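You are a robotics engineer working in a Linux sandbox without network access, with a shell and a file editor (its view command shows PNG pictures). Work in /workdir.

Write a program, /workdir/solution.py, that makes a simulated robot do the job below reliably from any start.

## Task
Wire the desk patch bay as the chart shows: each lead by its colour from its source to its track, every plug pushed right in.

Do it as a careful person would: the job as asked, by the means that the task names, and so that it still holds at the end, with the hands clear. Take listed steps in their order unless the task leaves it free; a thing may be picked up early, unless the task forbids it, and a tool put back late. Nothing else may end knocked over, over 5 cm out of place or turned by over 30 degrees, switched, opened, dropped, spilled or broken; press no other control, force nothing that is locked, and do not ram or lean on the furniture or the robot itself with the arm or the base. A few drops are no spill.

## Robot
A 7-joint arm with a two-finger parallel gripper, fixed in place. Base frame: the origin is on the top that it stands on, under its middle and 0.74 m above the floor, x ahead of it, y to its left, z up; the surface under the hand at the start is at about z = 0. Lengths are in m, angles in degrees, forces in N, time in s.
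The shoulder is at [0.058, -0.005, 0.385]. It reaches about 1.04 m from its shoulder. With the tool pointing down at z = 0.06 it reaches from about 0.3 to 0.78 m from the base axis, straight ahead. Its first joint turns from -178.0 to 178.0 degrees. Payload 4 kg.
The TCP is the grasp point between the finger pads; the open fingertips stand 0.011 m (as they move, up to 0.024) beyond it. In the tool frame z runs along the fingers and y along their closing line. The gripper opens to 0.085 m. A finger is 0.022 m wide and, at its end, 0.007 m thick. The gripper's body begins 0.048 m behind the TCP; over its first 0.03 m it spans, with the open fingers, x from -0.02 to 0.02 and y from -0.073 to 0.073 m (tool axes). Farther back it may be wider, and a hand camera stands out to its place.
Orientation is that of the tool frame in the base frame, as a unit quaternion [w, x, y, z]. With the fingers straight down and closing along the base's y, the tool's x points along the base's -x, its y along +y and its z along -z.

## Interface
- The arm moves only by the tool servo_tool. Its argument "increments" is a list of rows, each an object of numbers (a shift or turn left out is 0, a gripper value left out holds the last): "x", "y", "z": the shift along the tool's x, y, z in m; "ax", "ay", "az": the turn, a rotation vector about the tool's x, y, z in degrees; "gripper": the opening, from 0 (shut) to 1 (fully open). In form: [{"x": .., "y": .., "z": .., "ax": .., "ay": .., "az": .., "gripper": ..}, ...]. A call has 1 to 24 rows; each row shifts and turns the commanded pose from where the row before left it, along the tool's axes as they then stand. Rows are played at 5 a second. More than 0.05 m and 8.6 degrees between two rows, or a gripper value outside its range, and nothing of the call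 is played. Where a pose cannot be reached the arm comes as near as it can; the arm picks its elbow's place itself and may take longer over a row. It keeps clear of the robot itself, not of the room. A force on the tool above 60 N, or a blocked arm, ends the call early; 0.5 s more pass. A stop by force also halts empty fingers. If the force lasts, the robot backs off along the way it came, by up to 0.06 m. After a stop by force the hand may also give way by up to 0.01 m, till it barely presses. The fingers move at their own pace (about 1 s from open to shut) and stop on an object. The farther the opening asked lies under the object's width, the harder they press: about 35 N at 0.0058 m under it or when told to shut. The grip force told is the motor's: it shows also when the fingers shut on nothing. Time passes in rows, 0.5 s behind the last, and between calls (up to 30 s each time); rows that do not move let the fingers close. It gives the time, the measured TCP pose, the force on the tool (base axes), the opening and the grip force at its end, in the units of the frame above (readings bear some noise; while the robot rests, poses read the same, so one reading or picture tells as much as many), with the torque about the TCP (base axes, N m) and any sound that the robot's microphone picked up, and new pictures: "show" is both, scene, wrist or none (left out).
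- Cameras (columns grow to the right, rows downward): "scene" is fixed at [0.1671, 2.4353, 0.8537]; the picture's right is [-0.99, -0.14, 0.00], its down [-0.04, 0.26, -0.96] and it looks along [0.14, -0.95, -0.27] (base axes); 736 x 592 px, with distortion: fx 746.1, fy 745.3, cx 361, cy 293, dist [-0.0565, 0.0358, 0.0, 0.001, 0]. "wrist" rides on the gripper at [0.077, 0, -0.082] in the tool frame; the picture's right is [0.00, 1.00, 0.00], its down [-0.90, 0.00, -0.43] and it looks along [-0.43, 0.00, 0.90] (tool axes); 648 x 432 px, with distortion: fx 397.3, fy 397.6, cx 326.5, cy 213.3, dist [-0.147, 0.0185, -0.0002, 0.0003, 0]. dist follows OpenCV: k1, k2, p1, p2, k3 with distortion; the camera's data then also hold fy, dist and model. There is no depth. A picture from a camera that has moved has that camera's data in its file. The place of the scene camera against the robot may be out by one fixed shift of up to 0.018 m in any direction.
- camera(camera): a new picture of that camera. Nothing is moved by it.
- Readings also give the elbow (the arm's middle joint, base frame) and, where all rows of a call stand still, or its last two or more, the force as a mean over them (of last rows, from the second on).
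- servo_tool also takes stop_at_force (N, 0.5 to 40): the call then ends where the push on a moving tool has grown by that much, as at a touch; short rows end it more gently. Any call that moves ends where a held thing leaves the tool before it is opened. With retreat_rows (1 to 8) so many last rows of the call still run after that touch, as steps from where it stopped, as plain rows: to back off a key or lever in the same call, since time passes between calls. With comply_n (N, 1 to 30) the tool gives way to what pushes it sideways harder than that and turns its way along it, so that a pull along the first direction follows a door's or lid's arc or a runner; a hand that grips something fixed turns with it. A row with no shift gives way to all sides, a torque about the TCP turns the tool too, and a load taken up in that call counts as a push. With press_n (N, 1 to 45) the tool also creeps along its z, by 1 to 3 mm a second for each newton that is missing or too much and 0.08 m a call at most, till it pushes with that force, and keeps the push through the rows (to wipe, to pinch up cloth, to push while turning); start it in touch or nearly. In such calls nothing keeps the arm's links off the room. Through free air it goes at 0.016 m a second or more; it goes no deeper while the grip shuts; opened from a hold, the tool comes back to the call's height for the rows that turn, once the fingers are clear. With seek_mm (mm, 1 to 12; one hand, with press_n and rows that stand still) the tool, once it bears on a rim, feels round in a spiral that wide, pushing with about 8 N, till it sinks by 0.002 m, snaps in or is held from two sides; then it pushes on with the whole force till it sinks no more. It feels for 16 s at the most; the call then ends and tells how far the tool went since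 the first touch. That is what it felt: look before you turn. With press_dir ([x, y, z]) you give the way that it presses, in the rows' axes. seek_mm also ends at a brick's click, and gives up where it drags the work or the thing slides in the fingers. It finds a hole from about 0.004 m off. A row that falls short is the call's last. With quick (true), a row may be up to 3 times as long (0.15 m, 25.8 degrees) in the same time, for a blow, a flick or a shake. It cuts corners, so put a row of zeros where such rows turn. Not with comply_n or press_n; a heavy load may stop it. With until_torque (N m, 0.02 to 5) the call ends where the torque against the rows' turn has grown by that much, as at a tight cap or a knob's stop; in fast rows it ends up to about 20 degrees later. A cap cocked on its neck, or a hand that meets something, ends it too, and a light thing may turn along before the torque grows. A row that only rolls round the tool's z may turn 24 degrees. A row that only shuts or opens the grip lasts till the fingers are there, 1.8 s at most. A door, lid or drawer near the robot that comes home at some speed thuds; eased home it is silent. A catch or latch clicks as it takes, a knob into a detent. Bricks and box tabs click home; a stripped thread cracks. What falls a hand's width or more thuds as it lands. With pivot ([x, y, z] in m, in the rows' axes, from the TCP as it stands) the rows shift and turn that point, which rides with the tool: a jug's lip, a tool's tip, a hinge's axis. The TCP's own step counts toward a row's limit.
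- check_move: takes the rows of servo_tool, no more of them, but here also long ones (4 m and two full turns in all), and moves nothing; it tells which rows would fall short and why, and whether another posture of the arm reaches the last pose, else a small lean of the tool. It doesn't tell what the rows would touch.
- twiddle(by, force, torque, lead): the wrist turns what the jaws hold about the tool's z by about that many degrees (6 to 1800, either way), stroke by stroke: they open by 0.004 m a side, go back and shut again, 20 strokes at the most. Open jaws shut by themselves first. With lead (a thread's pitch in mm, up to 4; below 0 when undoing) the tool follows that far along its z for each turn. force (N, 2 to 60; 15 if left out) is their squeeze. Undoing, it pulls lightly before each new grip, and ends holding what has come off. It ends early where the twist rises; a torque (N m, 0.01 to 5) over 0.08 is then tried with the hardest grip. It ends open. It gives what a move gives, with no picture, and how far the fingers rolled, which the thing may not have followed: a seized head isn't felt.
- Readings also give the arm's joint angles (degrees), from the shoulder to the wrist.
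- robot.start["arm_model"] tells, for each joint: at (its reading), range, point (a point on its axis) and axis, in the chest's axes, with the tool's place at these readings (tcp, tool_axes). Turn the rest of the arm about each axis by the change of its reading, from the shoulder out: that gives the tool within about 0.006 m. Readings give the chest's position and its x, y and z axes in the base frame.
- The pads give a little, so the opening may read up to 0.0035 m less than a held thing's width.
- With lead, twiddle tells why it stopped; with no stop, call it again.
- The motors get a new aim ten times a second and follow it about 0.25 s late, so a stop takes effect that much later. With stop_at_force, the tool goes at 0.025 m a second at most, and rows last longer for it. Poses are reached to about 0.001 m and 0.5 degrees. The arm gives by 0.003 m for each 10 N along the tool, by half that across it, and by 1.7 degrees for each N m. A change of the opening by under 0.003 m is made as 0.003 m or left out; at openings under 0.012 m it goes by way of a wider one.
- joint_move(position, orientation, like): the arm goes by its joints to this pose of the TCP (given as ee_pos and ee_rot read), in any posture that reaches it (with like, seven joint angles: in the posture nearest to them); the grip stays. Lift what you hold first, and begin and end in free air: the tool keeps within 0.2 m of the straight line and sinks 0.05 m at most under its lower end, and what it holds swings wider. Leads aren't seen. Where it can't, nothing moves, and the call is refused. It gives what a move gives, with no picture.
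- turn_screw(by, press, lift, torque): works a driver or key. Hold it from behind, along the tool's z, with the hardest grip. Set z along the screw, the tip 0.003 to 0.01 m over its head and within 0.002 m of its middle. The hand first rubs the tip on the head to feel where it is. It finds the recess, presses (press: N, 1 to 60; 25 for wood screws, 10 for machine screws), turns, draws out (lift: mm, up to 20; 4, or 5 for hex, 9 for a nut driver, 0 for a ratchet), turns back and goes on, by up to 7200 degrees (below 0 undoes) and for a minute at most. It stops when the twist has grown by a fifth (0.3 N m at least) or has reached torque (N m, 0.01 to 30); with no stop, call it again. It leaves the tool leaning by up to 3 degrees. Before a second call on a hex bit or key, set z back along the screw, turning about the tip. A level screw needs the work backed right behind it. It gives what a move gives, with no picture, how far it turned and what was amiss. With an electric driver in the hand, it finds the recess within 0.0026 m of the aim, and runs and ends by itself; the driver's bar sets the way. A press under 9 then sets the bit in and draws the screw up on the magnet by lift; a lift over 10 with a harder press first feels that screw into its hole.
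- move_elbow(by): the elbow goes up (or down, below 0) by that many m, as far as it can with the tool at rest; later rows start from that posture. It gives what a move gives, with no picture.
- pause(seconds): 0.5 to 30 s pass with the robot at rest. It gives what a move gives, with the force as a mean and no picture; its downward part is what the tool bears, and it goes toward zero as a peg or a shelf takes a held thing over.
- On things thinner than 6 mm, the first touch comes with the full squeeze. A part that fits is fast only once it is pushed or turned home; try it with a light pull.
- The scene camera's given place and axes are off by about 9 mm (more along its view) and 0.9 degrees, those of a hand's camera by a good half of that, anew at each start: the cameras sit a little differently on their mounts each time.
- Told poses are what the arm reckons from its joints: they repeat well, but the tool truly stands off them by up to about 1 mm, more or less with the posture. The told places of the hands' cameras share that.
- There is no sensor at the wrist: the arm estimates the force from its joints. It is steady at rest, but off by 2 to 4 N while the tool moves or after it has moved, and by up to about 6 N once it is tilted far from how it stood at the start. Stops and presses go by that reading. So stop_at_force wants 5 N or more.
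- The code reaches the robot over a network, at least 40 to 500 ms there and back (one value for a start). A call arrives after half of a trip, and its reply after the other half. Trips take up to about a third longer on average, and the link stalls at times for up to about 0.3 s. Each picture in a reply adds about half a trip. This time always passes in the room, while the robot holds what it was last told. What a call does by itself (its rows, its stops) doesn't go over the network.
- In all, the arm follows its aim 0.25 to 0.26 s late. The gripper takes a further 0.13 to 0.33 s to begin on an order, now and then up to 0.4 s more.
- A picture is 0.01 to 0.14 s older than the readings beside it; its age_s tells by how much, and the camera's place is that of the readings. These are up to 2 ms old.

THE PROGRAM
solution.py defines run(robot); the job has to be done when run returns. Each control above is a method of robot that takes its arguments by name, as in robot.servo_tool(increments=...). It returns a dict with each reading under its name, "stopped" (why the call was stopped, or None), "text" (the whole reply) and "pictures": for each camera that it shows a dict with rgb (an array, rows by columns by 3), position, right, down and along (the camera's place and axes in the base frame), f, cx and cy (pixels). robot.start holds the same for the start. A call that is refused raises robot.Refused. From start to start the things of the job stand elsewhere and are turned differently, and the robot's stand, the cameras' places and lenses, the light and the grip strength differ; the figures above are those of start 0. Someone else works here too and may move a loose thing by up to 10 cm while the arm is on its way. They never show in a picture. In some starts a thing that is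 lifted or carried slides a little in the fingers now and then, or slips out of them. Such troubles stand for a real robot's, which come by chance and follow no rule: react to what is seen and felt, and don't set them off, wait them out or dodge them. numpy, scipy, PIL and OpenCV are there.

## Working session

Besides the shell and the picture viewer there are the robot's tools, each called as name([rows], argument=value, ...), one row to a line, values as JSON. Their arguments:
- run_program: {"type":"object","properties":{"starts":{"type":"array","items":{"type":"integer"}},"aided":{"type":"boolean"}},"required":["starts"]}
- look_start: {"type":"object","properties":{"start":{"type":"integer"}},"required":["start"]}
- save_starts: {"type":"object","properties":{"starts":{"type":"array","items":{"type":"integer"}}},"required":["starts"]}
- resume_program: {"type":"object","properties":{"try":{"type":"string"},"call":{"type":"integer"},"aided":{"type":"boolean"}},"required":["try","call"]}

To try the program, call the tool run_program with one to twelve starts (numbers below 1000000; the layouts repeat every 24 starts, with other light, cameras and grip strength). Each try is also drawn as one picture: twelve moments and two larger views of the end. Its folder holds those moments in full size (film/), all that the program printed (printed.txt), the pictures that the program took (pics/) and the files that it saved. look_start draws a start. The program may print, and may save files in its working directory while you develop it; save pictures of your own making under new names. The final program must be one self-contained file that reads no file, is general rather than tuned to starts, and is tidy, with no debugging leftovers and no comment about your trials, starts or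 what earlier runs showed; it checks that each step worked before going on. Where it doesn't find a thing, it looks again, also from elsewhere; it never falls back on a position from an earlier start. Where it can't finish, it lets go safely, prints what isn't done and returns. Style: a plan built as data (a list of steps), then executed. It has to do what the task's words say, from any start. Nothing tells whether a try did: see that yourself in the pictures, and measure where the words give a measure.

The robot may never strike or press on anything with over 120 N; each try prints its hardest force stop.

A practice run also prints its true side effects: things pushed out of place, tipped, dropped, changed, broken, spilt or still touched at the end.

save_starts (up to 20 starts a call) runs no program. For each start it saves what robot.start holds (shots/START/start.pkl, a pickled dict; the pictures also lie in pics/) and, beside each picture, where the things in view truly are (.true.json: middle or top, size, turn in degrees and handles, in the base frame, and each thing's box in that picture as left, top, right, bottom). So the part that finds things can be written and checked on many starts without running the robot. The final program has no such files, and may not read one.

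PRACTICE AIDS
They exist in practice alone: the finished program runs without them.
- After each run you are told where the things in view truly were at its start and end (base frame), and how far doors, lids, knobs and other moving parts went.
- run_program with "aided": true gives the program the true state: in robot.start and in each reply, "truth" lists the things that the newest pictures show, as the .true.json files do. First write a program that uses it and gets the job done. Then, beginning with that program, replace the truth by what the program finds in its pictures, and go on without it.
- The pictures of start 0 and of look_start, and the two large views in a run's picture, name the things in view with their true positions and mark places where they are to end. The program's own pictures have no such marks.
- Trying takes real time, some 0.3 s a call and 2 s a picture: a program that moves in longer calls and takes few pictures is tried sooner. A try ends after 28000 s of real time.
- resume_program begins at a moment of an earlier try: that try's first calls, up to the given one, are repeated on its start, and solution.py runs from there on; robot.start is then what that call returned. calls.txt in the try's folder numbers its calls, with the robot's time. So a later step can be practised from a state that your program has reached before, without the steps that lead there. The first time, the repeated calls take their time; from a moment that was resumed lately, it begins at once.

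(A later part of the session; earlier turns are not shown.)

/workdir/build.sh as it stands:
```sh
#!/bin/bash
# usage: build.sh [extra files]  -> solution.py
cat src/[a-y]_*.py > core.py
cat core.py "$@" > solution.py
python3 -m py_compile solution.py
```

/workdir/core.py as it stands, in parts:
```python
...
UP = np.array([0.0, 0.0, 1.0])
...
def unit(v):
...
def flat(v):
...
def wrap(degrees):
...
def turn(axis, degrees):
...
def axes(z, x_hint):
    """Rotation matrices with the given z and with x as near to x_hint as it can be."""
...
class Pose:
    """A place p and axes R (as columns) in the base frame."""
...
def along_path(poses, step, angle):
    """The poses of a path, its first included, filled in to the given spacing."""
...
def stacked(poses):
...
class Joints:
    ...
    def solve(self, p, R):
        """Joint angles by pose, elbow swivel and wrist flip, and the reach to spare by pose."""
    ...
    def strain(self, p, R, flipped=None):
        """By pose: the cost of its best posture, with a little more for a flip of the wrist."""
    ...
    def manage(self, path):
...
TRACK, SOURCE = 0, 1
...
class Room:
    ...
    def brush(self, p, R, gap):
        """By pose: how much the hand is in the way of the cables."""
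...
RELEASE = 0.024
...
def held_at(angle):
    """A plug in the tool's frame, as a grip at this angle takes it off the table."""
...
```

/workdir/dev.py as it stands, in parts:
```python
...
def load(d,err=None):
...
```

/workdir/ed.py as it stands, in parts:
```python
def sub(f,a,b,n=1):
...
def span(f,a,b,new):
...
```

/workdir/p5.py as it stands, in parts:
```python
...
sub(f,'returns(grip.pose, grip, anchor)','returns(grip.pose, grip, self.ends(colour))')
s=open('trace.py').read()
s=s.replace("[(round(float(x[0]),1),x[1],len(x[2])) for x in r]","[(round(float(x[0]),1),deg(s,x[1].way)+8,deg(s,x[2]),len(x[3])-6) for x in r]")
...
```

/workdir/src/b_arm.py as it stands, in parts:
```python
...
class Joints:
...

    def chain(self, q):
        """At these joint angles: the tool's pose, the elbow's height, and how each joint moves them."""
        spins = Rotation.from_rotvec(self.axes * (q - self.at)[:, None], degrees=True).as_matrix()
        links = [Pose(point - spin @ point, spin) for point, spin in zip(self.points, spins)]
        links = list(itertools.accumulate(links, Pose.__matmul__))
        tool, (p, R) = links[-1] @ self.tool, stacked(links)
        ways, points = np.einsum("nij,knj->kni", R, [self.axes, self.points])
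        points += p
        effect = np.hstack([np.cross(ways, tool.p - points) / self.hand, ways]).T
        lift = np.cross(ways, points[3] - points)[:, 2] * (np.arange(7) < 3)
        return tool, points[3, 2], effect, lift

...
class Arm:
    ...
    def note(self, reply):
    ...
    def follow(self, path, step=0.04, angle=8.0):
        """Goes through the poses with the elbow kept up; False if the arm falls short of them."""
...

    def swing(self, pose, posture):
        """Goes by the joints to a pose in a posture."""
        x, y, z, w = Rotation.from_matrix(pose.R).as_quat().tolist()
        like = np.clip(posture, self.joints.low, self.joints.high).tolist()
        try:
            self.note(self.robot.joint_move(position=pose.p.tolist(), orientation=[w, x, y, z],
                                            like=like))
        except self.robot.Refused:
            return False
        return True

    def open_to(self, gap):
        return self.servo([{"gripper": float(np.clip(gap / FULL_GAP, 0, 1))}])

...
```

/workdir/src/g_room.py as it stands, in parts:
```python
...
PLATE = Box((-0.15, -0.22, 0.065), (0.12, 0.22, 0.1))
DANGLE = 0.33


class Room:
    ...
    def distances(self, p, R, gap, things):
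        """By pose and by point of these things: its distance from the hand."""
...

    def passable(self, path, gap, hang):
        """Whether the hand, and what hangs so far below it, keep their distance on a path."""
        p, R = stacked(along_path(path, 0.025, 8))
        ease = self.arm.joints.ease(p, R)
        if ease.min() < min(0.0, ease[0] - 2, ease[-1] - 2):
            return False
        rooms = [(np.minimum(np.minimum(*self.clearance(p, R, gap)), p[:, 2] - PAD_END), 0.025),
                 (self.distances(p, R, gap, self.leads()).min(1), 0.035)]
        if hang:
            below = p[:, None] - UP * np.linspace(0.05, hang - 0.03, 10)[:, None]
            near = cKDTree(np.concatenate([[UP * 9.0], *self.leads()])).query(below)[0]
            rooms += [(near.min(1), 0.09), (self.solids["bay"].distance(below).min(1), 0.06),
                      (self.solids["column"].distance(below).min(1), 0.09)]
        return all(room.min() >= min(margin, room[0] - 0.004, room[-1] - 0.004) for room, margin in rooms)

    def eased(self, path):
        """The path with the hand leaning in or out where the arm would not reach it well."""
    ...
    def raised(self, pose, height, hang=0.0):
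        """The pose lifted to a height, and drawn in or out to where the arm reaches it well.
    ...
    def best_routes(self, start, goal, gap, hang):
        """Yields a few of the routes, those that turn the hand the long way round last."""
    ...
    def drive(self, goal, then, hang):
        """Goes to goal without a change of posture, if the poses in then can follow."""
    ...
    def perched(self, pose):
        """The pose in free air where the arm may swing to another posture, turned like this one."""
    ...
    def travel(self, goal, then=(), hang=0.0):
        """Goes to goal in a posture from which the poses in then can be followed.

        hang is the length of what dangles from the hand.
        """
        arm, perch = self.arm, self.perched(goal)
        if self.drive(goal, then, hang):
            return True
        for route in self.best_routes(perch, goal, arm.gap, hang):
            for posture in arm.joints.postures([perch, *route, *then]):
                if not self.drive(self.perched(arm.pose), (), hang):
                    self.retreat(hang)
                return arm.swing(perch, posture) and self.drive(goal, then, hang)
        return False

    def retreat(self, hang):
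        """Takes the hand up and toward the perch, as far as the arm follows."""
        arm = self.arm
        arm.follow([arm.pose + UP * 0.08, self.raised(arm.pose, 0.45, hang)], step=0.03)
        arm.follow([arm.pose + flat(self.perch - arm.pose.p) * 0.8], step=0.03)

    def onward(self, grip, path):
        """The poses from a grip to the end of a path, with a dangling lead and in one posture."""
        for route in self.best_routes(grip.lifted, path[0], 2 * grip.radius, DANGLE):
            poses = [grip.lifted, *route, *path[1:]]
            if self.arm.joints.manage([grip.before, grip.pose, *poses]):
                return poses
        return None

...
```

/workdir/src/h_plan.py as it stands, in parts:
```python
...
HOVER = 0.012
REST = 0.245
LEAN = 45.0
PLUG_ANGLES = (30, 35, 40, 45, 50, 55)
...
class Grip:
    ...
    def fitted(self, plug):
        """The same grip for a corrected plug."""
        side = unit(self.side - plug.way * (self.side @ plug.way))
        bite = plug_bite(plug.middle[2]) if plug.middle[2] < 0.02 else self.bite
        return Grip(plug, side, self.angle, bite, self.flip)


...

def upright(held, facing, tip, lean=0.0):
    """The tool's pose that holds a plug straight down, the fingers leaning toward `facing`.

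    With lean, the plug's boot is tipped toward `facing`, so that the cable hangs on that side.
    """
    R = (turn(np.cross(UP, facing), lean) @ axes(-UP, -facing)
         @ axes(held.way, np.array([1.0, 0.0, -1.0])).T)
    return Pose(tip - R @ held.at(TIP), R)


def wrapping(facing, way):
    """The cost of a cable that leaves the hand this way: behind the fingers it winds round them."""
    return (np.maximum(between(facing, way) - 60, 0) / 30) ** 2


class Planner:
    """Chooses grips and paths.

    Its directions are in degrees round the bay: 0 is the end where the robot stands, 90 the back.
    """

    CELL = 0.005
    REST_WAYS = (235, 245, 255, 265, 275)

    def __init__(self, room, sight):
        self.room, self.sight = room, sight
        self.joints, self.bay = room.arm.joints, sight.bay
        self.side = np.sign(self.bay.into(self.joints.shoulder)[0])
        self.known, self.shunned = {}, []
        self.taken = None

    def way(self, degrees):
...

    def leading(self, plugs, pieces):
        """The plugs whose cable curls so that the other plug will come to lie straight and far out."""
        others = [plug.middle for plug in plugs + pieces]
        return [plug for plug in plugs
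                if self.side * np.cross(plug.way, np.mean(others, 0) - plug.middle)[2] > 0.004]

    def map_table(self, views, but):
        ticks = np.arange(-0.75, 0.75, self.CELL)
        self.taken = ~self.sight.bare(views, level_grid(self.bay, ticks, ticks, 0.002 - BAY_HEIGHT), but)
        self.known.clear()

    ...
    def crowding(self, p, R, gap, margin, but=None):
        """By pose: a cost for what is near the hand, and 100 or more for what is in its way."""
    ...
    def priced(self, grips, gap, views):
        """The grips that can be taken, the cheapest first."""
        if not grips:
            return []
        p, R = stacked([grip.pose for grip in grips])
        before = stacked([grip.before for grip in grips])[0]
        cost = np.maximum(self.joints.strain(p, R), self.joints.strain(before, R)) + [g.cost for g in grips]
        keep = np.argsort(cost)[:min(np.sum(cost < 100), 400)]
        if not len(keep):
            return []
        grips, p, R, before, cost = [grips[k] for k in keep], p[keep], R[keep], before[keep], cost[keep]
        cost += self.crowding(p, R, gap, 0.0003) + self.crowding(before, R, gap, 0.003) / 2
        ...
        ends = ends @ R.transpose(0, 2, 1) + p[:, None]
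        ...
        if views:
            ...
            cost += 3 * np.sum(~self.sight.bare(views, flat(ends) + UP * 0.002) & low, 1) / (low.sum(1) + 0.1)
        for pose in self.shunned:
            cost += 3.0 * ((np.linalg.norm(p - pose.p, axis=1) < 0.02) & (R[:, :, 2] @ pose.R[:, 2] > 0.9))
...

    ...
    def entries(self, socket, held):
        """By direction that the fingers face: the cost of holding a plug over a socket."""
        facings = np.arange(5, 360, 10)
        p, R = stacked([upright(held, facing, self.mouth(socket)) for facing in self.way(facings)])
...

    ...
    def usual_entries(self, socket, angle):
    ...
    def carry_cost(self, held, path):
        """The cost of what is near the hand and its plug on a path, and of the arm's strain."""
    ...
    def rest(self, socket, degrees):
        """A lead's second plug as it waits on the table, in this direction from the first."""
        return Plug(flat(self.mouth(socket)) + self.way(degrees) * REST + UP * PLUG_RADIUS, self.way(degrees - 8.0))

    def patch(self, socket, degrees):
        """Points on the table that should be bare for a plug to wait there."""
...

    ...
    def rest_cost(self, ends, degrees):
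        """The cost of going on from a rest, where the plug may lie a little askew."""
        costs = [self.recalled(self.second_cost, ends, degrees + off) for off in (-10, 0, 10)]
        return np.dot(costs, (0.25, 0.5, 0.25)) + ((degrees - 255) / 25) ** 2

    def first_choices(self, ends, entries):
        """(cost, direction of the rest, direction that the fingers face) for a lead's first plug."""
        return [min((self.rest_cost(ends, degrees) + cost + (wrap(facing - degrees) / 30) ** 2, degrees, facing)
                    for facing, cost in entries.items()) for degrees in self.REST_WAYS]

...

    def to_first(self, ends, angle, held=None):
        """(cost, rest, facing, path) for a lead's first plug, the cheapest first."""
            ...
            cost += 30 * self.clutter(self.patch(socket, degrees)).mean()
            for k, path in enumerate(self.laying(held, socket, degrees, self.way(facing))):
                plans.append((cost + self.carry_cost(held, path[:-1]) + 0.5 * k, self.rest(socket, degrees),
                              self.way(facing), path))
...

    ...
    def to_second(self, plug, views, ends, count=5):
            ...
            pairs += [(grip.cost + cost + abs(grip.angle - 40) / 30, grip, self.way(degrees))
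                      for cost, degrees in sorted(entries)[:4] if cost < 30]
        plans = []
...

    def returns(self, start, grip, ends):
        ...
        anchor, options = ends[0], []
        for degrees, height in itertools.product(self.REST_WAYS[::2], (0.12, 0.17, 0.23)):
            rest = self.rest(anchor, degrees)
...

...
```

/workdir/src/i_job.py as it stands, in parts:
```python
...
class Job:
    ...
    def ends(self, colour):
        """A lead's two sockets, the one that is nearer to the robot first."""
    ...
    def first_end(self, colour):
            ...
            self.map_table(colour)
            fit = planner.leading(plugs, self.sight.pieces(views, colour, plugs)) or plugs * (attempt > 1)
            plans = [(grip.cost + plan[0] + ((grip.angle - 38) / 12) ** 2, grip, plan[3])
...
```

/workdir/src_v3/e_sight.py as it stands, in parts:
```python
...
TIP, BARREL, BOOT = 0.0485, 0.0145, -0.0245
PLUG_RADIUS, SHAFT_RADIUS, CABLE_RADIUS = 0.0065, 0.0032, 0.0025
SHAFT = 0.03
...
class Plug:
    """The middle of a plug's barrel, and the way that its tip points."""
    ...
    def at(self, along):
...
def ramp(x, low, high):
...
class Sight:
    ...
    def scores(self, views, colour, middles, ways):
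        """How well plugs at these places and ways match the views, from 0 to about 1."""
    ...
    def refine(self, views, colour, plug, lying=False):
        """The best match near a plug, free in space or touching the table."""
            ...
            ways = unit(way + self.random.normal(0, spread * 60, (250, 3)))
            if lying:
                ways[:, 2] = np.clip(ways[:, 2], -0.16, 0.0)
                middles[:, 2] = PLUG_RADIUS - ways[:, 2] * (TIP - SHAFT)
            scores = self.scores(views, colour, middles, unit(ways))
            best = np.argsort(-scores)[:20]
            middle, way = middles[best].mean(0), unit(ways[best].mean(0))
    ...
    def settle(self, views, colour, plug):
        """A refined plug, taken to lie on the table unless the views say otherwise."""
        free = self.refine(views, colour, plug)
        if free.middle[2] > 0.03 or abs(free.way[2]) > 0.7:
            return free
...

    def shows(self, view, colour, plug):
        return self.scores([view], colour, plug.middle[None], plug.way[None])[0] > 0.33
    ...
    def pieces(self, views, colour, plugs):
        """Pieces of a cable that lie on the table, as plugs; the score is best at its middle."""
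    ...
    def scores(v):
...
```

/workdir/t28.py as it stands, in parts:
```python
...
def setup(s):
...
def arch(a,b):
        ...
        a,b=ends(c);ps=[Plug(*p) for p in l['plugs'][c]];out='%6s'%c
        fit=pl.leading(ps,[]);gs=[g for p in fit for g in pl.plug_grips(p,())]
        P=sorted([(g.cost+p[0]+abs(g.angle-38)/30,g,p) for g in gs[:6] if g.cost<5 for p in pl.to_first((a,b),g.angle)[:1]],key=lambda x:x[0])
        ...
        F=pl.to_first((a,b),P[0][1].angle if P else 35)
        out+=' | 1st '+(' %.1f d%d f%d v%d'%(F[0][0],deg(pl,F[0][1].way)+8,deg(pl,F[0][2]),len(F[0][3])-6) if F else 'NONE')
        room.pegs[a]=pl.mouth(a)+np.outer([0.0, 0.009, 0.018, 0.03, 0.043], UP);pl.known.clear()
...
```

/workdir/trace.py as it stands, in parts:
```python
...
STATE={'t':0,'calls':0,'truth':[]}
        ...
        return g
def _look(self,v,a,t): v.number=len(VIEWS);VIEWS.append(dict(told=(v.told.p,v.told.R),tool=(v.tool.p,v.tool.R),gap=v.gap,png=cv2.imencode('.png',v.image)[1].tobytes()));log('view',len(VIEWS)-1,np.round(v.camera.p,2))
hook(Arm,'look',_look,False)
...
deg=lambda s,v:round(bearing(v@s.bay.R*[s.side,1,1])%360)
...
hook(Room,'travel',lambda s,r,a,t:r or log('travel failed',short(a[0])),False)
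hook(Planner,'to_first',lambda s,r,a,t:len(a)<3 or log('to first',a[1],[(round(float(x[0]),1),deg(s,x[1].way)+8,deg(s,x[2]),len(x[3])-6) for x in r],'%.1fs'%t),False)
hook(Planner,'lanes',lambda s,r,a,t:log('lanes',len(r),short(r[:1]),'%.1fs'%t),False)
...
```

```bash
cd /workdir && for s in 9 10 15; do echo "== $s"; grep -h " R \| ! \|Error\|found.* D" runs/034_start$s/log.txt | sed 's/.* R //; s/  */ /g; s/, /,/g' | awk '/ land /{printf "%s %s %s %s | ", $3,$4,$6,$7; next}{print}' | cut -c1-120; done
```

```text
== 9
r262 D274 h203 t14 | green laid 325/385/235 r55 D306 z19 h70 t63 m[-50,-52,116]
r339 D256 h248 t82 | green laid 370/415/240 r230 D244 z7 h233 t83 m[0,-96,84]
r322 D259 h236 t82 | green laid 350/395/225 r247 D238 z7 h233 t83 m[-20,-98,82]
r328 D252 h223 t82 | green laid 350/395/255 r217 D240 z9 h224 t81 m[4,-94,86]
r352 D259 h256 t80 | red laid 370/415/240 r245 D243 z9 h238 t79 m[-9,-103,93]
r347 D257 h237 t82 | red laid 350/395/225 r250 D241 z7 h239 t83 m[-18,-99,84]
r346 D255 h232 t82 | red laid 350/395/255 r216 D236 z9 h220 t80 m[-3,-95,90]
r348 D255 h221 t82 | red laid 325/385/235 r245 D239 z7 h232 t83 m[-15,-99,83]
 446.0 #214 ! take the fingers shut to 0.0 mm
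r243 D288 h291 t84 | yellow laid 350/395/225 r295 D275 z8 h282 t83 m[22,-118,82]
r247 D290 h293 t87 | yellow laid 350/395/255 r235 D284 z7 h250 t89 m[60,-73,77]
r293 D288 h276 t90 | yellow laid 325/385/235 r251 D278 z7 h253 t90 m[43,-86,74]
r152 D265 h308 t82 | yellow laid 370/415/240 r188 D261 z8 h220 t82 m[46,-73,88]
== 10
r232 D275 h230 t17 | green laid 350/395/225 r50 D289 z19 h68 t62 m[-61,-45,121]
r231 D274 h227 t21 | green laid 350/395/255 r229 D243 z8 h229 t82 m[3,-99,84]
r319 D248 h201 t82 | green laid 325/385/235 r247 D238 z7 h230 t83 m[-15,-102,81]
r315 D263 h263 t82 | green laid 370/415/240 r249 D249 z7 h243 t83 m[0,-104,79]
r80 D281 h271 t83 | red laid 350/395/255 r46 D275 z36 h333 t9 m[-17,-58,153]
r102 D297 h262 t83 | red laid 325/385/235 r77 D301 z29 h244 t39 m[-35,-64,129]
r130 D308 h229 t90 | red laid 370/415/240 r117 D309 z13 h188 t74 m[-35,-74,87]
r177 D309 h228 t90 | red laid 350/395/225 r176 D299 z7 h155 t83 m[-28,-74,68]
m[16,-258,157]    | orange laid 325/385/235 m[-52,-91,117]
m[-36,-234,86]    | orange laid 370/415/240 m[-80,-66,127]
m[18,-228,153]    | orange laid 350/395/225 m[-67,-64,107]
m[-14,-243,84]    | orange laid 350/395/255 m[-39,-97,114]
== 15
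r347 D257 h237 t82 | blue laid 350/395/225 r255 D245 z7 h244 t83 m[-14,-104,82]
r328 D262 h246 t82 | blue laid 350/395/255 r230 D253 z8 h241 t82 m[18,-97,85]
r383 D256 h234 t79 | blue laid 325/385/235 r250 D242 z7 h236 t83 m[-11,-103,80]
r324 D260 h258 t82 | blue laid 370/415/240 r245 D246 z7 h239 t83 m[-2,-103,81]
failed (260,350,395,255,0.3) 
failed (260,325,385,235,0.3) 
failed (260,370,415,240,0.3) 
failed (260,350,395,225,0.3) 
r355 D255 h227 t80 | white laid 325/385/235 r254 D248 z8 h243 t82 m[-4,-105,84]
r332 D258 h255 t82 | white laid 370/415/240 r241 D248 z7 h241 t83 m[3,-100,83]
r322 D266 h255 t82 | white laid 350/395/225 r252 D249 z7 h250 t83 m[-4,-101,81]
r355 D261 h249 t82 | white laid 350/395/255 r228 D249 z8 h240 t82 m[12,-94,83]
```

```bash
cd /workdir && grep -v "view \|plugs " runs/034_start15/log.txt | awk '$1>250' | sed -n '/in hand/,$p' | cut -c1-190 | head -30; grep -v "view \|plugs " runs/032_start7/log.txt | awk '$1>215 && $1<283' | cut -c1-190 | tail -12
```

```text
 340.6 #183 in hand Plug([-0.0032  0.0002  0.0243] [ 0.8  -0.01  0.6 ] 4.19) 0.0132 err [ 1.6 -0.2 -0.3] tilt 91/90
 349.1 #187 REFUSED joint_move it found no way there; nothing moved
 349.1 #187 travel failed Pose([0.065 0.554 0.374] z[-0.47 -0.16 -0.87])
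 349.1 #187 R failed (260, 350, 395, 255, 0.3) 
 355.3 #190 fell short [ 80.7  26.6 -27.   32.4  14.  117.5  33.5]
 355.3 #191 check: would fall short: row 1, 2, 3 (row 1: the arm would meet the robot's body; short by 0.053 m and 4.0 degrees; a
 355.3 #192 check: would fall short: row 1, 2, 3, 4 (row 1: the arm would meet the robot's body; short by 0.053 m and 4.0 degrees
 355.3 #193 check: would fall short: row 1, 2, 3, 4 (row 1: the arm would meet the robot's body; short by 0.053 m and 4.0 degrees
 355.3 #194 check: would fall short: row 1, 2 (row 1: the arm would meet the robot's body; short by 0.053 m and 4.0 degrees; anot
 355.3 #195 check: would fall short: row 1, 2, 3, 4, 5 (row 1: the arm would meet the robot's body; short by 0.053 m and 4.0 degr
 355.3 #196 check: would fall short: row 1, 2, 3, 4, 5 (row 1: the arm would meet the robot's body; short by 0.053 m and 4.0 degr
 359.9 #199 fell short [ 80.7  26.6 -27.   32.4  14.  117.5  33.5]
 360.8 #201 REFUSED joint_move it found no way there; nothing moved
 360.8 #201 travel failed Pose([0.077 0.538 0.37 ] z[-0.69 -0.17 -0.71])
 360.8 #201 R failed (260, 325, 385, 235, 0.3) 
 363.8 #204 fell short [ 79.   25.3 -27.3  34.1  13.3 117.3  34.3]
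 363.8 #205 check: would fall short: row 1, 2 (row 1: the arm would meet the robot's body; short by 0.049 m and 5.0 degrees; anot
 363.8 #206 check: would fall short: row 1, 2, 3 (row 1: the arm would meet the robot's body; short by 0.049 m and 5.0 degrees; a
 363.8 #207 check: would fall short: row 1, 2, 3 (row 1: the arm would meet the robot's body; short by 0.049 m and 5.0 degrees; a
 363.8 #208 check: would fall short: row 1 (row 1: the arm would meet the robot's body; short by 0.049 m and 5.0 degrees; another
 363.8 #209 check: would fall short: row 1, 2, 3, 4 (row 1: the arm would meet the robot's body; short by 0.049 m and 5.0 degrees
 363.8 #210 check: would fall short: row 1, 2, 3, 4, 5 (row 1: the arm would meet the robot's body; short by 0.049 m and 5.0 degr
 368.6 #213 fell short [ 79.   25.3 -27.3  34.1  13.3 117.3  34.3]
 369.5 #215 REFUSED joint_move it found no way there; nothing moved
 369.5 #215 travel failed Pose([0.044 0.579 0.374] z[-0.35 -0.14 -0.93])
 369.5 #215 R failed (260, 370, 415, 240, 0.3) 
 372.5 #218 fell short [ 77.3  25.5 -31.4  34.2  15.4 117.6  33.4]
 372.5 #219 check: would fall short: row 1 (row 1: the arm would meet the robot's body; short by 0.047 m and 5.0 degrees; another
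 372.5 #220 check: would fall short: row 1 (row 1: the arm would meet the robot's body; short by 0.047 m and 5.0 degrees; another
 372.5 #221 check: would fall short: row 1, 2, 3 (row 1: the arm would meet the robot's body; short by 0.047 m and 5.0 degrees; a
 235.1 #135 found yellow (0.243 -0.155 0.008 h280) (0.200 -0.162 0.008 h278)
 235.1 #135 > take yellow Grip( a45 c0.7 Plug([0.2301 0.1653 0.0081] [-0.8   0.6  -0.09] 0.72)) [V17, V18] [Pose([0.241 0.157 0.087] z[-0.51  0.39 -0.77])] 
 259.1 #146 checked Plug([0.2298 0.1656 0.0085] [-0.8   0.59 -0.11] 0.85) err [ 0.2 -0.3  0.2] tilt 83/90
 261.6 #148 checked Plug([0.2287 0.1662 0.0088] [-0.81  0.57 -0.12] 0.95) err [-1.   0.1  0.3] tilt 82/90
 267.2 #153 in hand Plug([-0.0033  0.0003  0.0249] [0.78 0.02 0.63] 4.30) 0.0129 err [-0.7  0.9 -0.8] tilt 89/90
 279.6 #163 fell short [-104.4  -63.5  -66.8  108.   -58.8  117.3 -175.5]
 282.2 #166 fell short [-104.2  -63.5  -67.   108.   -59.4  117.3 -175.4]
 282.2 #167 REFUSED joint_move it found no way there; nothing moved
 282.2 #167 travel failed Pose([0.388 0.438 0.379] z[-0.05 -0.1  -0.99])
 282.2 #167 R failed (260, 385, 225, 0.29, 0.09, 40) 
```

```bash
cd /workdir && python3 - <<'P'
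import pickle,numpy as np
np.set_printoptions(precision=2,suppress=True,linewidth=170)
for d,cond in (('runs/032_start7/',lambda t:t[2][1]<-20),('runs/034_start15/',lambda t:not t[3])):
    T=pickle.load(open(d+'tracks.pkl','rb'))
    k=[i for i,t in enumerate(T) if cond(t)][0]
    for t in T[k-4:k+1]: print(np.int32(t[0]),'->',np.int32(t[2]),t[3],len(t[1]),t[1][-1][0],t[1][-1][1][:,2])
    print()
P
grep -h "joint_move" runs/029*/log.txt runs/03*/log.txt | awk '{print $3}' | sort | uniq -c; grep -h -A1 "joint_move" runs/034_start15/calls.txt | head -5 | cut -c1-300
```

```text
[-45  65 -17 118  38  46 157] -> [-48  56 -21 121  34  52 160] True 2 [ 0.17 -0.14  0.09] [-0.63  0.17 -0.76]
[-48  56 -21 121  34  52 160] -> [-97  43 -96  80  47  97 175] True 3 [ 0.33 -0.34  0.45] [ 0.06 -0.07 -1.  ]
[-97  43 -96  80  47  97 175] -> [-104   -8 -139   91    0   81  130] True 2 [0.33 0.23 0.45] [ 0.05 -0.07 -1.  ]
[-104   -8 -139   91    0   81  130] -> [-134  -10 -172   51    4  117  129] True 2 [0.33 0.23 0.65] [ 0.05 -0.07 -1.  ]
[-134  -10 -172   51    4  117  129] -> [ -97  -25 -121   90  -24   71 -156] True 14 [0.37 0.32 0.38] [ 0.05  0.06 -1.  ]

[ 56  67 -28 115  27 -19  39] -> [ 56  67 -29 115  28 -18  39] True 2 [0.01 0.51 0.03] [-0.42  0.46 -0.78]
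[ 56  67 -29 115  28 -18  39] -> [ 53  59 -33 118  27 -12  36] True 2 [0.01 0.51 0.09] [-0.42  0.46 -0.78]
[ 54  59 -33 118  27 -13  36] -> [ 63  37 -67  65  36  91  10] True 3 [0.01 0.51 0.45] [-0.01  0.09 -1.  ]
[ 63  37 -67  65  36  91  10] -> [ 50  33 -72  75  33  87  12] True 2 [0.05 0.47 0.45] [-0.01  0.09 -1.  ]
[ 50  33 -72  75  33  87  12] -> [ 80  26 -27  32  14 117  33] False 2 [0.05 0.47 0.65] [-0.01  0.09 -1.  ]

     36 REFUSED
     46 joint_move
457 534.9 s joint_move
458 535.1 s check_move
```

```bash
cd /workdir && cp -r src src_v4 && cat ed.py && cat > p8.py <<'P'
from ed import *
A,E,G,H,J='src/b_arm.py','src/e_sight.py','src/g_room.py','src/h_plan.py','src/i_job.py'
span(A,'    def swing(self, pose, posture):','    def open_to(','''    def swing(self, posture):
        """Goes by the joints to a posture, in legs that keep close to the straight way there."""
        for q in self.joints.line(self.angles, posture, 50)[1:]:
            pose = self.joints.chain(q)[0]
            x, y, z, w = Rotation.from_matrix(pose.R).as_quat().tolist()
            try:
                self.note(self.robot.joint_move(position=pose.p.tolist(), orientation=[w, x, y, z],
                                                like=q.tolist()))
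            except self.robot.Refused:
                continue
        return np.abs(self.angles - posture).max() < 45

''')
sub(A,'    def chain(self, q):','''    def line(self, first, last, step):
        """Postures from one to another, at most step degrees apart."""
        count = int(np.abs(last - first).max() // step) + 2
        return np.clip(np.linspace(first, last, count), self.low + 1, self.high - 1)

    def chain(self, q):''')
span(G,'    def passable(self, path, gap, hang):','        rooms = [(np.minimum','''    def passable(self, path, gap, hang):
        """Whether a path is within easy reach and free."""
        p, R = stacked(along_path(path, 0.025, 8))
        ease = self.arm.joints.ease(p, R)
        return ease.min() >= min(0.0, ease[0] - 2, ease[-1] - 2) and self.free(p, R, gap, hang)

    def free(self, p, R, gap, hang):
        """Whether the hand, and what hangs so far below it, keep their distance at these poses."""
''')
span(G,'        arm, perch = self.arm, self.perched(goal)','    def onward(','''        if self.drive(goal, then, hang):
            return True
        perch = self.perched(goal)
        postures = (posture for route in self.best_routes(perch, goal, self.arm.gap, hang)
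                    for posture in self.arm.joints.postures([perch, *route, *then]))
        return any(self.swing(posture, hang) and self.drive(goal, then, hang)
                   for posture in itertools.islice(postures, 3))

    def swing(self, posture, hang):
        """Lifts the hand and goes by the joints to a posture, if the way there is free."""
        arm, joints = self.arm, self.arm.joints
        if arm.pose.p[2] < 0.4:
            arm.follow([arm.pose + UP * 0.06 * (arm.pose.p[2] < 0.25), self.raised(arm.pose, 0.45, hang)], step=0.03)
        wrist_last = np.append(posture[:4], arm.angles[4:])
        for stops in ([posture], [wrist_last, posture]):
            legs = zip([arm.angles, *stops], stops)
            p, R = stacked([joints.chain(q)[0] for a, b in legs for q in joints.line(a, b, 5)])
            if p[:, 2].min() > min(p[0, 2] - 0.03, 0.36 if hang else 0.2) and self.free(p, R, arm.gap, 0.0):
                return all(arm.swing(stop) for stop in stops)
        return False

''')
# sight: a plug that touches the table, flat or with its tip
span(E,'            if lying:\n','            scores = self.scores(views, colour, middles, unit(ways))','''            if lying:
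                slope = np.maximum(-ways[:, 2], 0.0)
                ways[:, 2] = -slope
                middles[:, 2] = np.maximum(PLUG_RADIUS + slope * (TIP - SHAFT), SHAFT_RADIUS + slope * (TIP - 0.003))
''')
sub(E,'scores = self.scores(views, colour, middles, unit(ways))','scores = self.scores(views, colour, middles, unit(ways)) + 0.08 * lying * ways[:, 2]')
span(E,'        if free.middle[2] > 0.03 or','    def shows(','''        if free.at(TIP)[2] > 0.03:
            return free
        lying = self.refine(views, colour, free, lying=True)
        level = self.refine(views, colour, Plug(plug.middle, flat(plug.way) + 1e-3), lying=True)
        lying = max(lying, level, key=lambda plug: plug.score)
        return lying if lying.score > 0.8 * free.score + 0.14 * (free.score > 0.7) else free

''')
sub(E,'taken to lie on the table','taken to touch the table')
# planner
sub(H,'REST = 0.245\n','''# By the row of a lead's first socket: the sense in which its cable has to curl to end as an
# upright arch, and how far out and how askew the other plug then comes to lie.
CURL = {TRACK: 1, SOURCE: -1}
REST = {TRACK: (0.245, -5.0), SOURCE: (0.225, 15.0)}
''')
sub(H,'''        side = unit(self.side - plug.way * (self.side @ plug.way))
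''','''        side = UP if plug.middle[2] < 0.014 else self.side
        side = unit(side - plug.way * (side @ plug.way))
''')
span(H,'def upright(','def wrapping(','''def upright(held, facing, tip, lean=0.0, toward=None):
    """The tool's pose that holds a plug straight down, the fingers leaning toward `facing`.

    With lean, the plug's boot is tipped that way or `toward`, so that the cable hangs on that side.
    """
    R = (turn(np.cross(UP, facing if toward is None else toward), lean) @ axes(-UP, -facing)
         @ axes(held.way, np.array([1.0, 0.0, -1.0])).T)
    return Pose(tip - R @ held.at(TIP), R)


''')
sub(H,'    REST_WAYS = (235, 245, 255, 265, 275)\n','    REST_WAYS = {TRACK: (245, 235, 255, 265, 225), SOURCE: (275, 265, 285, 255, 245)}\n')
span(H,'    def leading(','    def map_table(','''    def leading(self, plugs, pieces, socket):
        """The plugs whose cable curls in the right sense for a first socket."""
        points = [plug.middle for plug in plugs + pieces]
        bend = np.average(points, 0, [0.5] * len(plugs) + [piece.score ** 4 for piece in pieces])
        return [plug for plug in plugs
                if CURL[socket[0]] * self.side * np.cross(plug.way, bend - plug.middle)[2] > 0.003]

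''')
span(H,'        return Plug(flat(self.mouth(socket)) + self.way(degrees) * REST','    def patch(','''        out, skew = REST[socket[0]]
        return Plug(flat(self.mouth(socket)) + self.way(degrees) * out + UP * PLUG_RADIUS, self.way(degrees + skew))

''')
sub(H,'((degrees - 255) / 25) ** 2','((degrees - self.REST_WAYS[ends[0][0]][0]) / 25) ** 2')
span(H,'        return [min((self.rest_cost(ends, degrees)','    def to_first(','''        return [min((self.rest_cost(ends, degrees) + cost + (wrap(facing + 15 - degrees) / 35) ** 2, degrees, facing)
                    for facing, cost in entries.items()) for degrees in self.REST_WAYS[ends[0][0]]]

    def laying(self, held, socket, degrees, facing):
        """(cost, path) that draw the dangling plug along the table to its rest, and end over the socket."""
        mouth, curl = self.mouth(socket), CURL[socket[0]]
        degrees += 6.0 + 11.0 * curl
        for start, rise in itertools.product((0, 1, 2), (0.0, 0.035)):
            first = degrees + curl * (90 + 10 * curl - 25 * start)
            toward = degrees + curl * (135 + 10 * curl - 8 * start)
            out = self.way(degrees) * (0.3 - 0.01 * curl) - self.way(toward - 73 * curl) * 0.083
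            # Each stop: the shares of the way in and of the hand's turn, the height and the lean.
            stops = ((-0.25, 0.0, 0.32, LEAN), (-0.25, 0.0, 0.27, LEAN), (0.0, 0.0, 0.09, LEAN),
                     (0.45, 0.4, 0.075 + rise, 40), (0.9, 1.0, 0.06 + rise, 24))
            path = [upright(held, self.way(first + (facing - first) * turned), flat(mouth) + out * (1 - part) + UP * z,
                            lean, self.way(toward + (facing - toward) * turned)) for part, turned, z, lean in stops]
            yield (0.4 * start + 20 * rise,
                   self.room.eased(path[:3]) + path[3:] + [upright(held, self.way(facing), mouth + UP * HOVER)])

''')
sub(H,'''            for k, path in enumerate(self.laying(held, socket, degrees, self.way(facing))):
                plans.append((cost + self.carry_cost(held, path[:-1]) + 0.5 * k, self.rest(socket, degrees),''','''            for extra, path in self.laying(held, socket, degrees, facing):
                plans.append((cost + extra + self.carry_cost(held, path[:-1]), self.rest(socket, degrees),''')
sub(H,'self.REST_WAYS[::2], (0.12','self.REST_WAYS[anchor[0]], (0.12')
sub(H,'''        for pose in self.shunned:''','''        tethers = self.room.distances(p, R, gap, self.room.tethers.values())
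        cost += np.sqrt(ramp(tethers, 0.004, -0.006).sum(1) + 1) - 1
        for pose in self.shunned:''')
sub(J,'fit = planner.leading(plugs, self.sight.pieces(views, colour, plugs))','fit = planner.leading(plugs, self.sight.pieces(views, colour, plugs), ends[0])')
sub('t28.py','pl.leading(ps,[])','pl.leading(ps,[],a)')
sub('t28.py','deg(pl,F[0][1].way)+8','deg(pl,F[0][1].middle-flat(pl.mouth(a)))')
sub('t28.py',"v%d'%","z%d'%");sub('t28.py','len(F[0][3])-6','F[0][3][4].p[2]*1000')
sub('trace.py',"deg(s,x[1].way)+8,deg(s,x[2]),len(x[3])-6","deg(s,x[1].middle-flat(s.mouth(a[0][0]))),deg(s,x[2]),int(x[3][4].p[2]*1000)")
sub('trace.py',"gap=v.gap,png=","gap=v.gap,truth=[t for t in STATE['truth'] if 'plug' in t['name'] or 'lead' in t['name']],png=")
P
python3 p8.py && ./build.sh trace.py && (python3 t28.py 0 1 5 > o1.txt & python3 t28.py 8 7 17 > o2.txt; wait; cat o1.txt o2.txt)
```

```text
def sub(f,a,b,n=1):
    f='/workdir/src/'+f;s=open(f).read();assert a in s,(f,a);open(f,'w').write(s.replace(a,b,n))
def span(f,a,b,new):
    f='/workdir/src/'+f;s=open(f).read();i=s.index(a);j=s.index(b,i) if b else len(s);open(f,'w').write(s[:i]+new+s[j:])Traceback (most recent call last):
  File "/workdir/p8.py", line 3, in <module>
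    span(A,'    def swing(self, pose, posture):','    def open_to(','''    def swing(self, posture):
    ~~~~^^^^^^^^^^^^^^^^^^^^^^^^^^^^^^^^^^^^^^^^^^^^^^^^^^^^^^^^^^^^^^^^^^^^^^^^^^^^^^^^^^^^^^^^^^^^
            """Goes by the joints to a posture, in legs that keep close to the straight way there."""
            ^^^^^^^^^^^^^^^^^^^^^^^^^^^^^^^^^^^^^^^^^^^^^^^^^^^^^^^^^^^^^^^^^^^^^^^^^^^^^^^^^^^^^^^^^
    ...<9 lines>...
    
    
    ''')
    ^^^^
  File "/workdir/ed.py", line 4, in span
    f='/workdir/src/'+f;s=open(f).read();i=s.index(a);j=s.index(b,i) if b else len(s);open(f,'w').write(s[:i]+new+s[j:])
                          ~~~~^^^
FileNotFoundError: [Errno 2] No such file or directory: '/workdir/src/src/b_arm.py'
```

```bash
cd /workdir && sed -i "s#'src/#'#g; s#sub('t28.py'#sub('../t28.py'#g; s#sub('trace.py'#sub('../trace.py'#g" p8.py && python3 p8.py && ./build.sh trace.py && (python3 t28.py 0 1 5 > o1.txt 2>&1 & python3 t28.py 8 7 17 > o2.txt 2>&1; wait; cat o1.txt o2.txt)
```

```text
== 0
yellow direct g0.9 a55 ok | 1st  2.7 d255 f225 z122 | 2nd  1.5 a55 f85 z0.15 3s
   red fetch g0.0 a120->(-0.08 -0.30) ok | 1st  1.7 d245 f225 z128 | 2nd  1.7 a40 f265 z0.22 7s
  blue fetch g1.6 a30->(-0.10 -0.22) SWING | 1st  3.6 d275 f255 z163 | 2nd  2.2 a55 f85 z0.18 13s
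 green fetchC g3.2 a45->(0.01 -0.17) ok | 1st  2.6 d245 f225 z128 | 2nd  2.4 a45 f265 z0.25 30s
orange direct g4.7 a55 ok | 1st  4.1 d275 f245 z122 | 2nd  2.2 a55 f85 z0.15 34s
 white fetchC g1.6 a90->(0.03 -0.18) ok | 1st  10.2 d245 f205 z128 | 2nd  2.5 a40 f265 z0.25 57s
== 1
 white fetchC g3.1 a135->(0.01 -0.17) ok | 1st  1.9 d265 f245 z128 | 2nd  1.4 a55 f85 z0.15 4s
orange direct g0.9 a40 ok | 1st  15.0 d245 f225 z127 | 2nd  15.1 a30 f55 z0.18 19s
 green direct g0.8 a45 ok | 1st  3.2 d275 f255 z125 | 2nd  2.3 a55 f85 z0.18 24s
  blue fetchC g3.2 a135->(0.01 -0.17) ok | 1st  3.1 d245 f225 z128 | 2nd  3.1 a40 f265 z0.25 30s
   red direct g0.7 a45 ok | 1st  3.3 d285 f265 z125 | 2nd  2.6 a55 f85 z0.15 37s
yellow fetch g0.0 a120->(0.23 -0.12) ok | 1st  5.4 d245 f195 z163 | 2nd  2.6 a40 f265 z0.25 47s
== 5
yellow direct g0.3 a45 SWING | 1st  1.9 d265 f245 z125 | 2nd  1.5 a55 f85 z0.15 6s
   red fetchC g2.0 a60->(0.03 -0.15) ok | 1st  3.5 d245 f225 z128 | 2nd  3.7 a30 f265 z0.25 11s
  blue direct g0.9 a40 SWING | 1st  3.5 d275 f255 z162 | 2nd  2.3 a55 f85 z0.18 18s
 green fetchC g2.0 a60->(0.02 -0.16) ok | 1st  2.9 d255 f235 z128 | 2nd  2.5 a40 f265 z0.25 27s
orange fetch g0.0 a120->(0.23 -0.12) ok | 1st  3.6 d275 f255 z163 | 2nd  2.2 a55 f85 z0.15 32s
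 white direct g0.8 a50 ok | 1st  4.3 d245 f195 z124 | 2nd  2.6 a40 f265 z0.25 46s
== 8
yellow direct g1.1 a45 ok | 1st  2.2 d275 f255 z125 | 2nd  1.7 a55 f85 z0.15 4s
   red fetch g0.0 a75->(-0.20 -0.23) ok | 1st  2.0 d245 f225 z128 | 2nd  1.5 a40 f265 z0.22 12s
  blue direct g0.8 a40 SWING | 1st  3.6 d275 f255 z162 | 2nd  2.4 a55 f85 z0.18 17s
 green fetchC g2.8 a135->(-0.09 -0.20) ok | 1st  2.8 d245 f225 z128 | 2nd  2.4 a45 f265 z0.25 27s
orange direct g2.2 a55 ok | 1st  4.7 d275 f245 z122 | 2nd  2.4 a55 f85 z0.18 31s
 white direct g0.5 a50 ok | 1st  4.9 d245 f195 z124 | 2nd  2.7 a40 f265 z0.25 46s
== 7
yellow direct g0.2 a45 SWING | 1st  1.8 d275 f255 z125 | 2nd  1.6 a55 f85 z0.15 6s
   red fetch g0.0 a75->(-0.12 -0.23) ok | 1st  1.5 d245 f225 z128 | 2nd  1.5 a40 f265 z0.22 16s
  blue direct g0.5 a45 SWING | 1st  3.5 d275 f255 z125 | 2nd  2.2 a55 f85 z0.18 22s
 green fetchC g2.1 a60->(0.02 -0.16) ok | 1st  2.8 d255 f235 z128 | 2nd  2.4 a45 f275 z0.25 34s
orange fetch g0.3 a135->(0.27 -0.03) ok | 1st  3.7 d275 f255 z163 | 2nd  2.0 a55 f85 z0.15 40s
 white direct g0.8 a40 ok | 1st  9.1 d265 f255 z162 | 2nd  2.7 a45 f265 z0.25 69s
== 17
yellow direct g1.1 a35 SWING | 1st  2.0 d275 f255 z128 | 2nd  1.7 a55 f85 z0.15 6s
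   red fetch g0.0 a120->(-0.12 -0.30) ok | 1st  1.9 d245 f225 z128 | 2nd  1.5 a40 f265 z0.22 15s
  blue fetchC g1.6 a90->(-0.06 -0.22) ok | 1st  3.7 d275 f255 z163 | 2nd  2.3 a55 f85 z0.18 21s
 green fetchC g2.0 a60->(-0.05 -0.20) ok | 1st  2.8 d245 f225 z128 | 2nd  2.3 a45 f265 z0.25 35s
orange fetch g0.6 a75->(-0.20 -0.23) ok | 1st  3.6 d275 f255 z163 | 2nd  2.3 a55 f85 z0.18 40s
 white direct g0.6 a50 ok | 1st  5.3 d235 f195 z124 | 2nd  2.6 a40 f265 z0.25 61s
```

```bash
cd /workdir && cat > t33.py <<'P'
from t28 import *
def show(s,pegs,arches,socket,F,angles):
    l,arm,room,pl=setup(s);col=lambda k:(k[0],k[1] if pl.side>0 else 5-k[1])
    for k in pegs: room.pegs[col(k)]=pl.mouth(col(k))+np.outer([0.0, 0.009, 0.018, 0.03, 0.043], UP)
    for a,b in arches: room.cords[a]=arch(pl.mouth(col(a)),pl.mouth(col(b)))
    socket=col(socket)
    for a in angles:
        p,R=stacked([upright(held_at(a),pl.way(np.float64(f)),pl.mouth(socket)) for f in F]);p=p-UP*SHAFT
        pg=room.distances(p,R,RELEASE,room.pegs.values()).min(1)-PLUG_RADIUS
        print(a,' '.join('f%d sp%d/%d st%.0f pg%d b%.1f|'%x for x in zip(F,arm.joints.solve(p,R)[1]*1000,arm.joints.solve(p+UP*.09,R)[1]*1000,arm.joints.strain(p,R),pg*1000,room.brush(p,R,RELEASE))))
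show(1,[(1,1),(0,0),(0,2)],[((1,1),(0,0))],(1,0),[235,245,255,265],(25,30,35,40))
A=[((1,1),(0,0)),((0,2),(1,0)),((1,3),(0,1)),((0,4),(1,2)),((1,5),(0,3))]
for s in (0,7): show(s,[x for a in A for x in a],A,(0,5),[185,195,205,215,225],(35,45,55))
P
python3 t33.py
```

```text
25 f235 sp72/68 st0 pg0 b1.5| f245 sp47/44 st0 pg3 b1.1| f255 sp23/20 st0 pg6 b0.7| f265 sp1/-2 st101 pg10 b0.3|
30 f235 sp69/68 st0 pg-1 b1.2| f245 sp40/38 st0 pg1 b0.8| f255 sp12/11 st1 pg6 b0.5| f265 sp-13/-14 st203 pg10 b0.1|
35 f235 sp65/66 st0 pg-3 b0.9| f245 sp32/33 st0 pg0 b0.6| f255 sp1/1 st101 pg5 b0.3| f265 sp-27/-27 st203 pg10 b0.0|
40 f235 sp60/63 st0 pg-4 b0.7| f245 sp24/26 st0 pg0 b0.5| f255 sp-10/-7 st202 pg5 b0.1| f265 sp-42/-39 st204 pg11 b0.0|
35 f185 sp508/510 st102 pg19 b0.0| f195 sp476/478 st101 pg14 b0.2| f205 sp443/444 st0 pg8 b0.7| f215 sp410/411 st0 pg2 b1.1| f225 sp377/378 st0 pg-1 b1.5|
45 f185 sp509/527 st102 pg20 b0.0| f195 sp471/485 st1 pg14 b0.0| f205 sp431/444 st0 pg8 b0.3| f215 sp392/403 st0 pg2 b0.6| f225 sp354/364 st0 pg-4 b1.0|
55 f185 sp492/527 st101 pg21 b0.0| f195 sp450/480 st0 pg14 b0.0| f205 sp408/433 st0 pg8 b0.0| f215 sp366/389 st0 pg2 b0.3| f225 sp326/346 st0 pg-4 b0.6|
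35 f185 sp534/536 st103 pg19 b0.0| f195 sp505/506 st101 pg14 b0.2| f205 sp472/473 st1 pg8 b0.7| f215 sp439/440 st0 pg2 b1.1| f225 sp406/406 st0 pg-1 b1.5|
45 f185 sp540/561 st103 pg20 b0.0| f195 sp504/521 st101 pg14 b0.0| f205 sp465/479 st0 pg8 b0.3| f215 sp425/438 st0 pg2 b0.6| f225 sp387/398 st0 pg-4 b1.0|
55 f185 sp524/565 st102 pg21 b0.0| f195 sp485/519 st101 pg14 b0.0| f205 sp444/472 st0 pg8 b0.0| f215 sp401/426 st0 pg2 b0.3| f225 sp360/382 st0 pg-4 b0.6|
```

```bash
cd /workdir && cat > p9.py <<'P'
from ed import *
sub('h_plan.py','facings = np.arange(5, 360, 10)','facings = np.arange(0, 360, 5)')
sub('h_plan.py','for cost, degrees in sorted(entries)[:4] if cost < 30]','for cost, degrees in sorted(entries)[:7:2] if cost < 30]')
sub('i_job.py','np.outer([0.0, 0.009, 0.018, 0.03, 0.043], UP)','PEG')
sub('g_room.py','DANGLE = 0.33\n','DANGLE = 0.33\nPEG = np.outer([0.0, 0.009, 0.018, 0.028, 0.038], UP)\n')
for f in ('../t28.py','../t33.py'): sub(f,'np.outer([0.0, 0.009, 0.018, 0.03, 0.043], UP)','PEG',5)
P
python3 p9.py; ./build.sh trace.py; cat > t34.py <<'P'
from t28 import *
A=[((1,1),(0,0)),((0,2),(1,0)),((1,3),(0,1)),((0,4),(1,2)),((1,5),(0,3))]
for s in (0,7):
    l,arm,room,pl=setup(s);col=lambda k:(k[0],k[1] if pl.side>0 else 5-k[1])
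    for a,b in A:
        for k in (a,b): room.pegs[col(k)]=pl.mouth(col(k))+PEG
        room.cords[a]=arch(pl.mouth(col(a)),pl.mouth(col(b)))
    ends=(col((0,5)),col((1,4)));held=held_at(40);t=time.time()
    for c,d,f in pl.first_choices(ends,pl.usual_entries(ends[0],40))[:2]:
        for e,p in pl.laying(held,ends[0],d,f):
            P=stacked(p);print(s,d,f,'%.1f e%.1f'%(c,e),np.round(pl.crowding(*P,.013,.003),1),np.round(arm.joints.strain(*P),1),'%.1f'%pl.carry_cost(held,p[:-1]),arm.joints.manage(p),np.int32(arm.joints.solve(*P)[0][:,6,0,6]))
    print(time.time()-t)
P
python3 t34.py
```

```text
0 245 200 7.1 e0.0 [0.  0.  0.  0.  1.3 0. ] [0.  0.  0.  0.3 0.1 0.4] 1.6 False [ 25  28  49  41 -45  10]
0 245 200 7.1 e0.7 [0.  0.  0.  0.  0.8 0. ] [0.  0.  0.  0.1 0.1 0.4] 1.0 False [ 25  28  49  16 -71  10]
0 245 200 7.1 e0.4 [0.  0.  0.  0.  1.3 0. ] [  0.    0.    0.  100.8   0.1   0.4] 102.1 False [ 18  23  46  70 -45  10]
0 245 200 7.1 e1.1 [0.  0.  0.  0.  0.8 0. ] [  0.    0.    0.  100.7   0.1   0.4] 101.5 True [ 18  23  46  46 -71  10]
0 245 200 7.1 e0.8 [0.  0.  0.  0.  1.3 0. ] [  0.    0.    0.  101.9   0.1   0.4] 103.3 False [ 15  22  47  85 -45  10]
0 245 200 7.1 e1.5 [0.  0.  0.  0.  0.8 0. ] [  0.    0.    0.  101.7   0.1   0.4] 102.5 False [ 15  22  47  70 -71  10]
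0 235 200 13.1 e0.0 [0.  0.  0.  0.  1.8 0. ] [0.  0.  0.  0.1 0.1 0.4] 2.0 True [ 18  22  44  31 -47  10]
0 235 200 13.1 e0.7 [0. 0. 0. 0. 1. 0.] [0.  0.  0.  0.  0.  0.4] 1.1 True [ 18  22  44   6 -73  10]
0 235 200 13.1 e0.4 [0.  0.  0.  0.  1.8 0. ] [0.  0.  0.  0.5 0.1 0.4] 2.3 True [ 12  18  42  65 -47  10]
0 235 200 13.1 e1.1 [0. 0. 0. 0. 1. 0.] [0.  0.  0.  0.4 0.  0.4] 1.4 False [ 12  18  42  40 -73  10]
0 235 200 13.1 e0.8 [0.  0.  0.  0.  1.8 0. ] [  0.    0.    0.  101.5   0.1   0.4] 103.3 False [ 11  18  46  80 -47  10]
0 235 200 13.1 e1.5 [0. 0. 0. 0. 1. 0.] [  0.    0.    0.  101.4   0.    0.4] 102.4 False [ 11  18  46  67 -73  10]
18.073129653930664
7 245 210 9.6 e0.0 [0.  0.  0.  0.  1.9 0.5] [0.  0.  0.  0.1 0.1 0.4] 2.1 True [ 20  23  45  34 -46   9]
7 245 210 9.6 e0.7 [0.  0.  0.  0.  1.1 0.5] [0.  0.  0.  0.1 0.  0.4] 1.2 True [ 20  23  45   9 -71   9]
7 245 210 9.6 e0.4 [0.  0.  0.  0.  1.9 0.5] [0.  0.  0.  0.6 0.1 0.4] 2.5 True [ 14  19  43  66 -46   9]
7 245 210 9.6 e1.1 [0.  0.  0.  0.  1.1 0.5] [0.  0.  0.  0.5 0.  0.4] 1.6 False [ 14  19  43  42 -71   9]
7 245 210 9.6 e0.8 [0.  0.  0.  0.  1.9 0.5] [  0.    0.    0.  101.7   0.1   0.4] 103.6 False [ 12  19  47  82 -46   9]
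7 245 210 9.6 e1.5 [0.  0.  0.  0.  1.1 0.5] [  0.    0.    0.  101.5   0.    0.4] 102.6 False [ 12  19  47  68 -70   9]
7 235 210 15.0 e0.0 [0.  0.  0.  0.  2.3 0.5] [0.  0.  0.  0.  0.1 0.4] 2.4 True [ 13  17  40  24 -49   9]
7 235 210 15.0 e0.7 [0.  0.  0.  0.  1.3 0.5] [0.  0.  0.  0.  0.  0.4] 1.3 True [ 13  17  40   0 -72   9]
7 235 210 15.0 e0.4 [0.  0.  0.  0.  2.3 0.5] [0.  0.  0.  0.4 0.1 0.4] 2.7 True [  8  13  40  61 -48   9]
7 235 210 15.0 e1.1 [0.  0.  0.  0.  1.3 0.5] [0.  0.  0.  0.3 0.  0.4] 1.6 False [  8  13  40  37 -72   9]
7 235 210 15.0 e0.8 [0.  0.  0.  0.  2.3 0.5] [  0.    0.    0.  101.3   0.1   0.4] 103.6 False [  8  15  47  77 -48   9]
7 235 210 15.0 e1.5 [0.  0.  0.  0.  1.3 0.5] [  0.    0.    0.  101.2   0.    0.4] 102.4 False [  8  15  47  65 -72   9]
23.65150475502014
```

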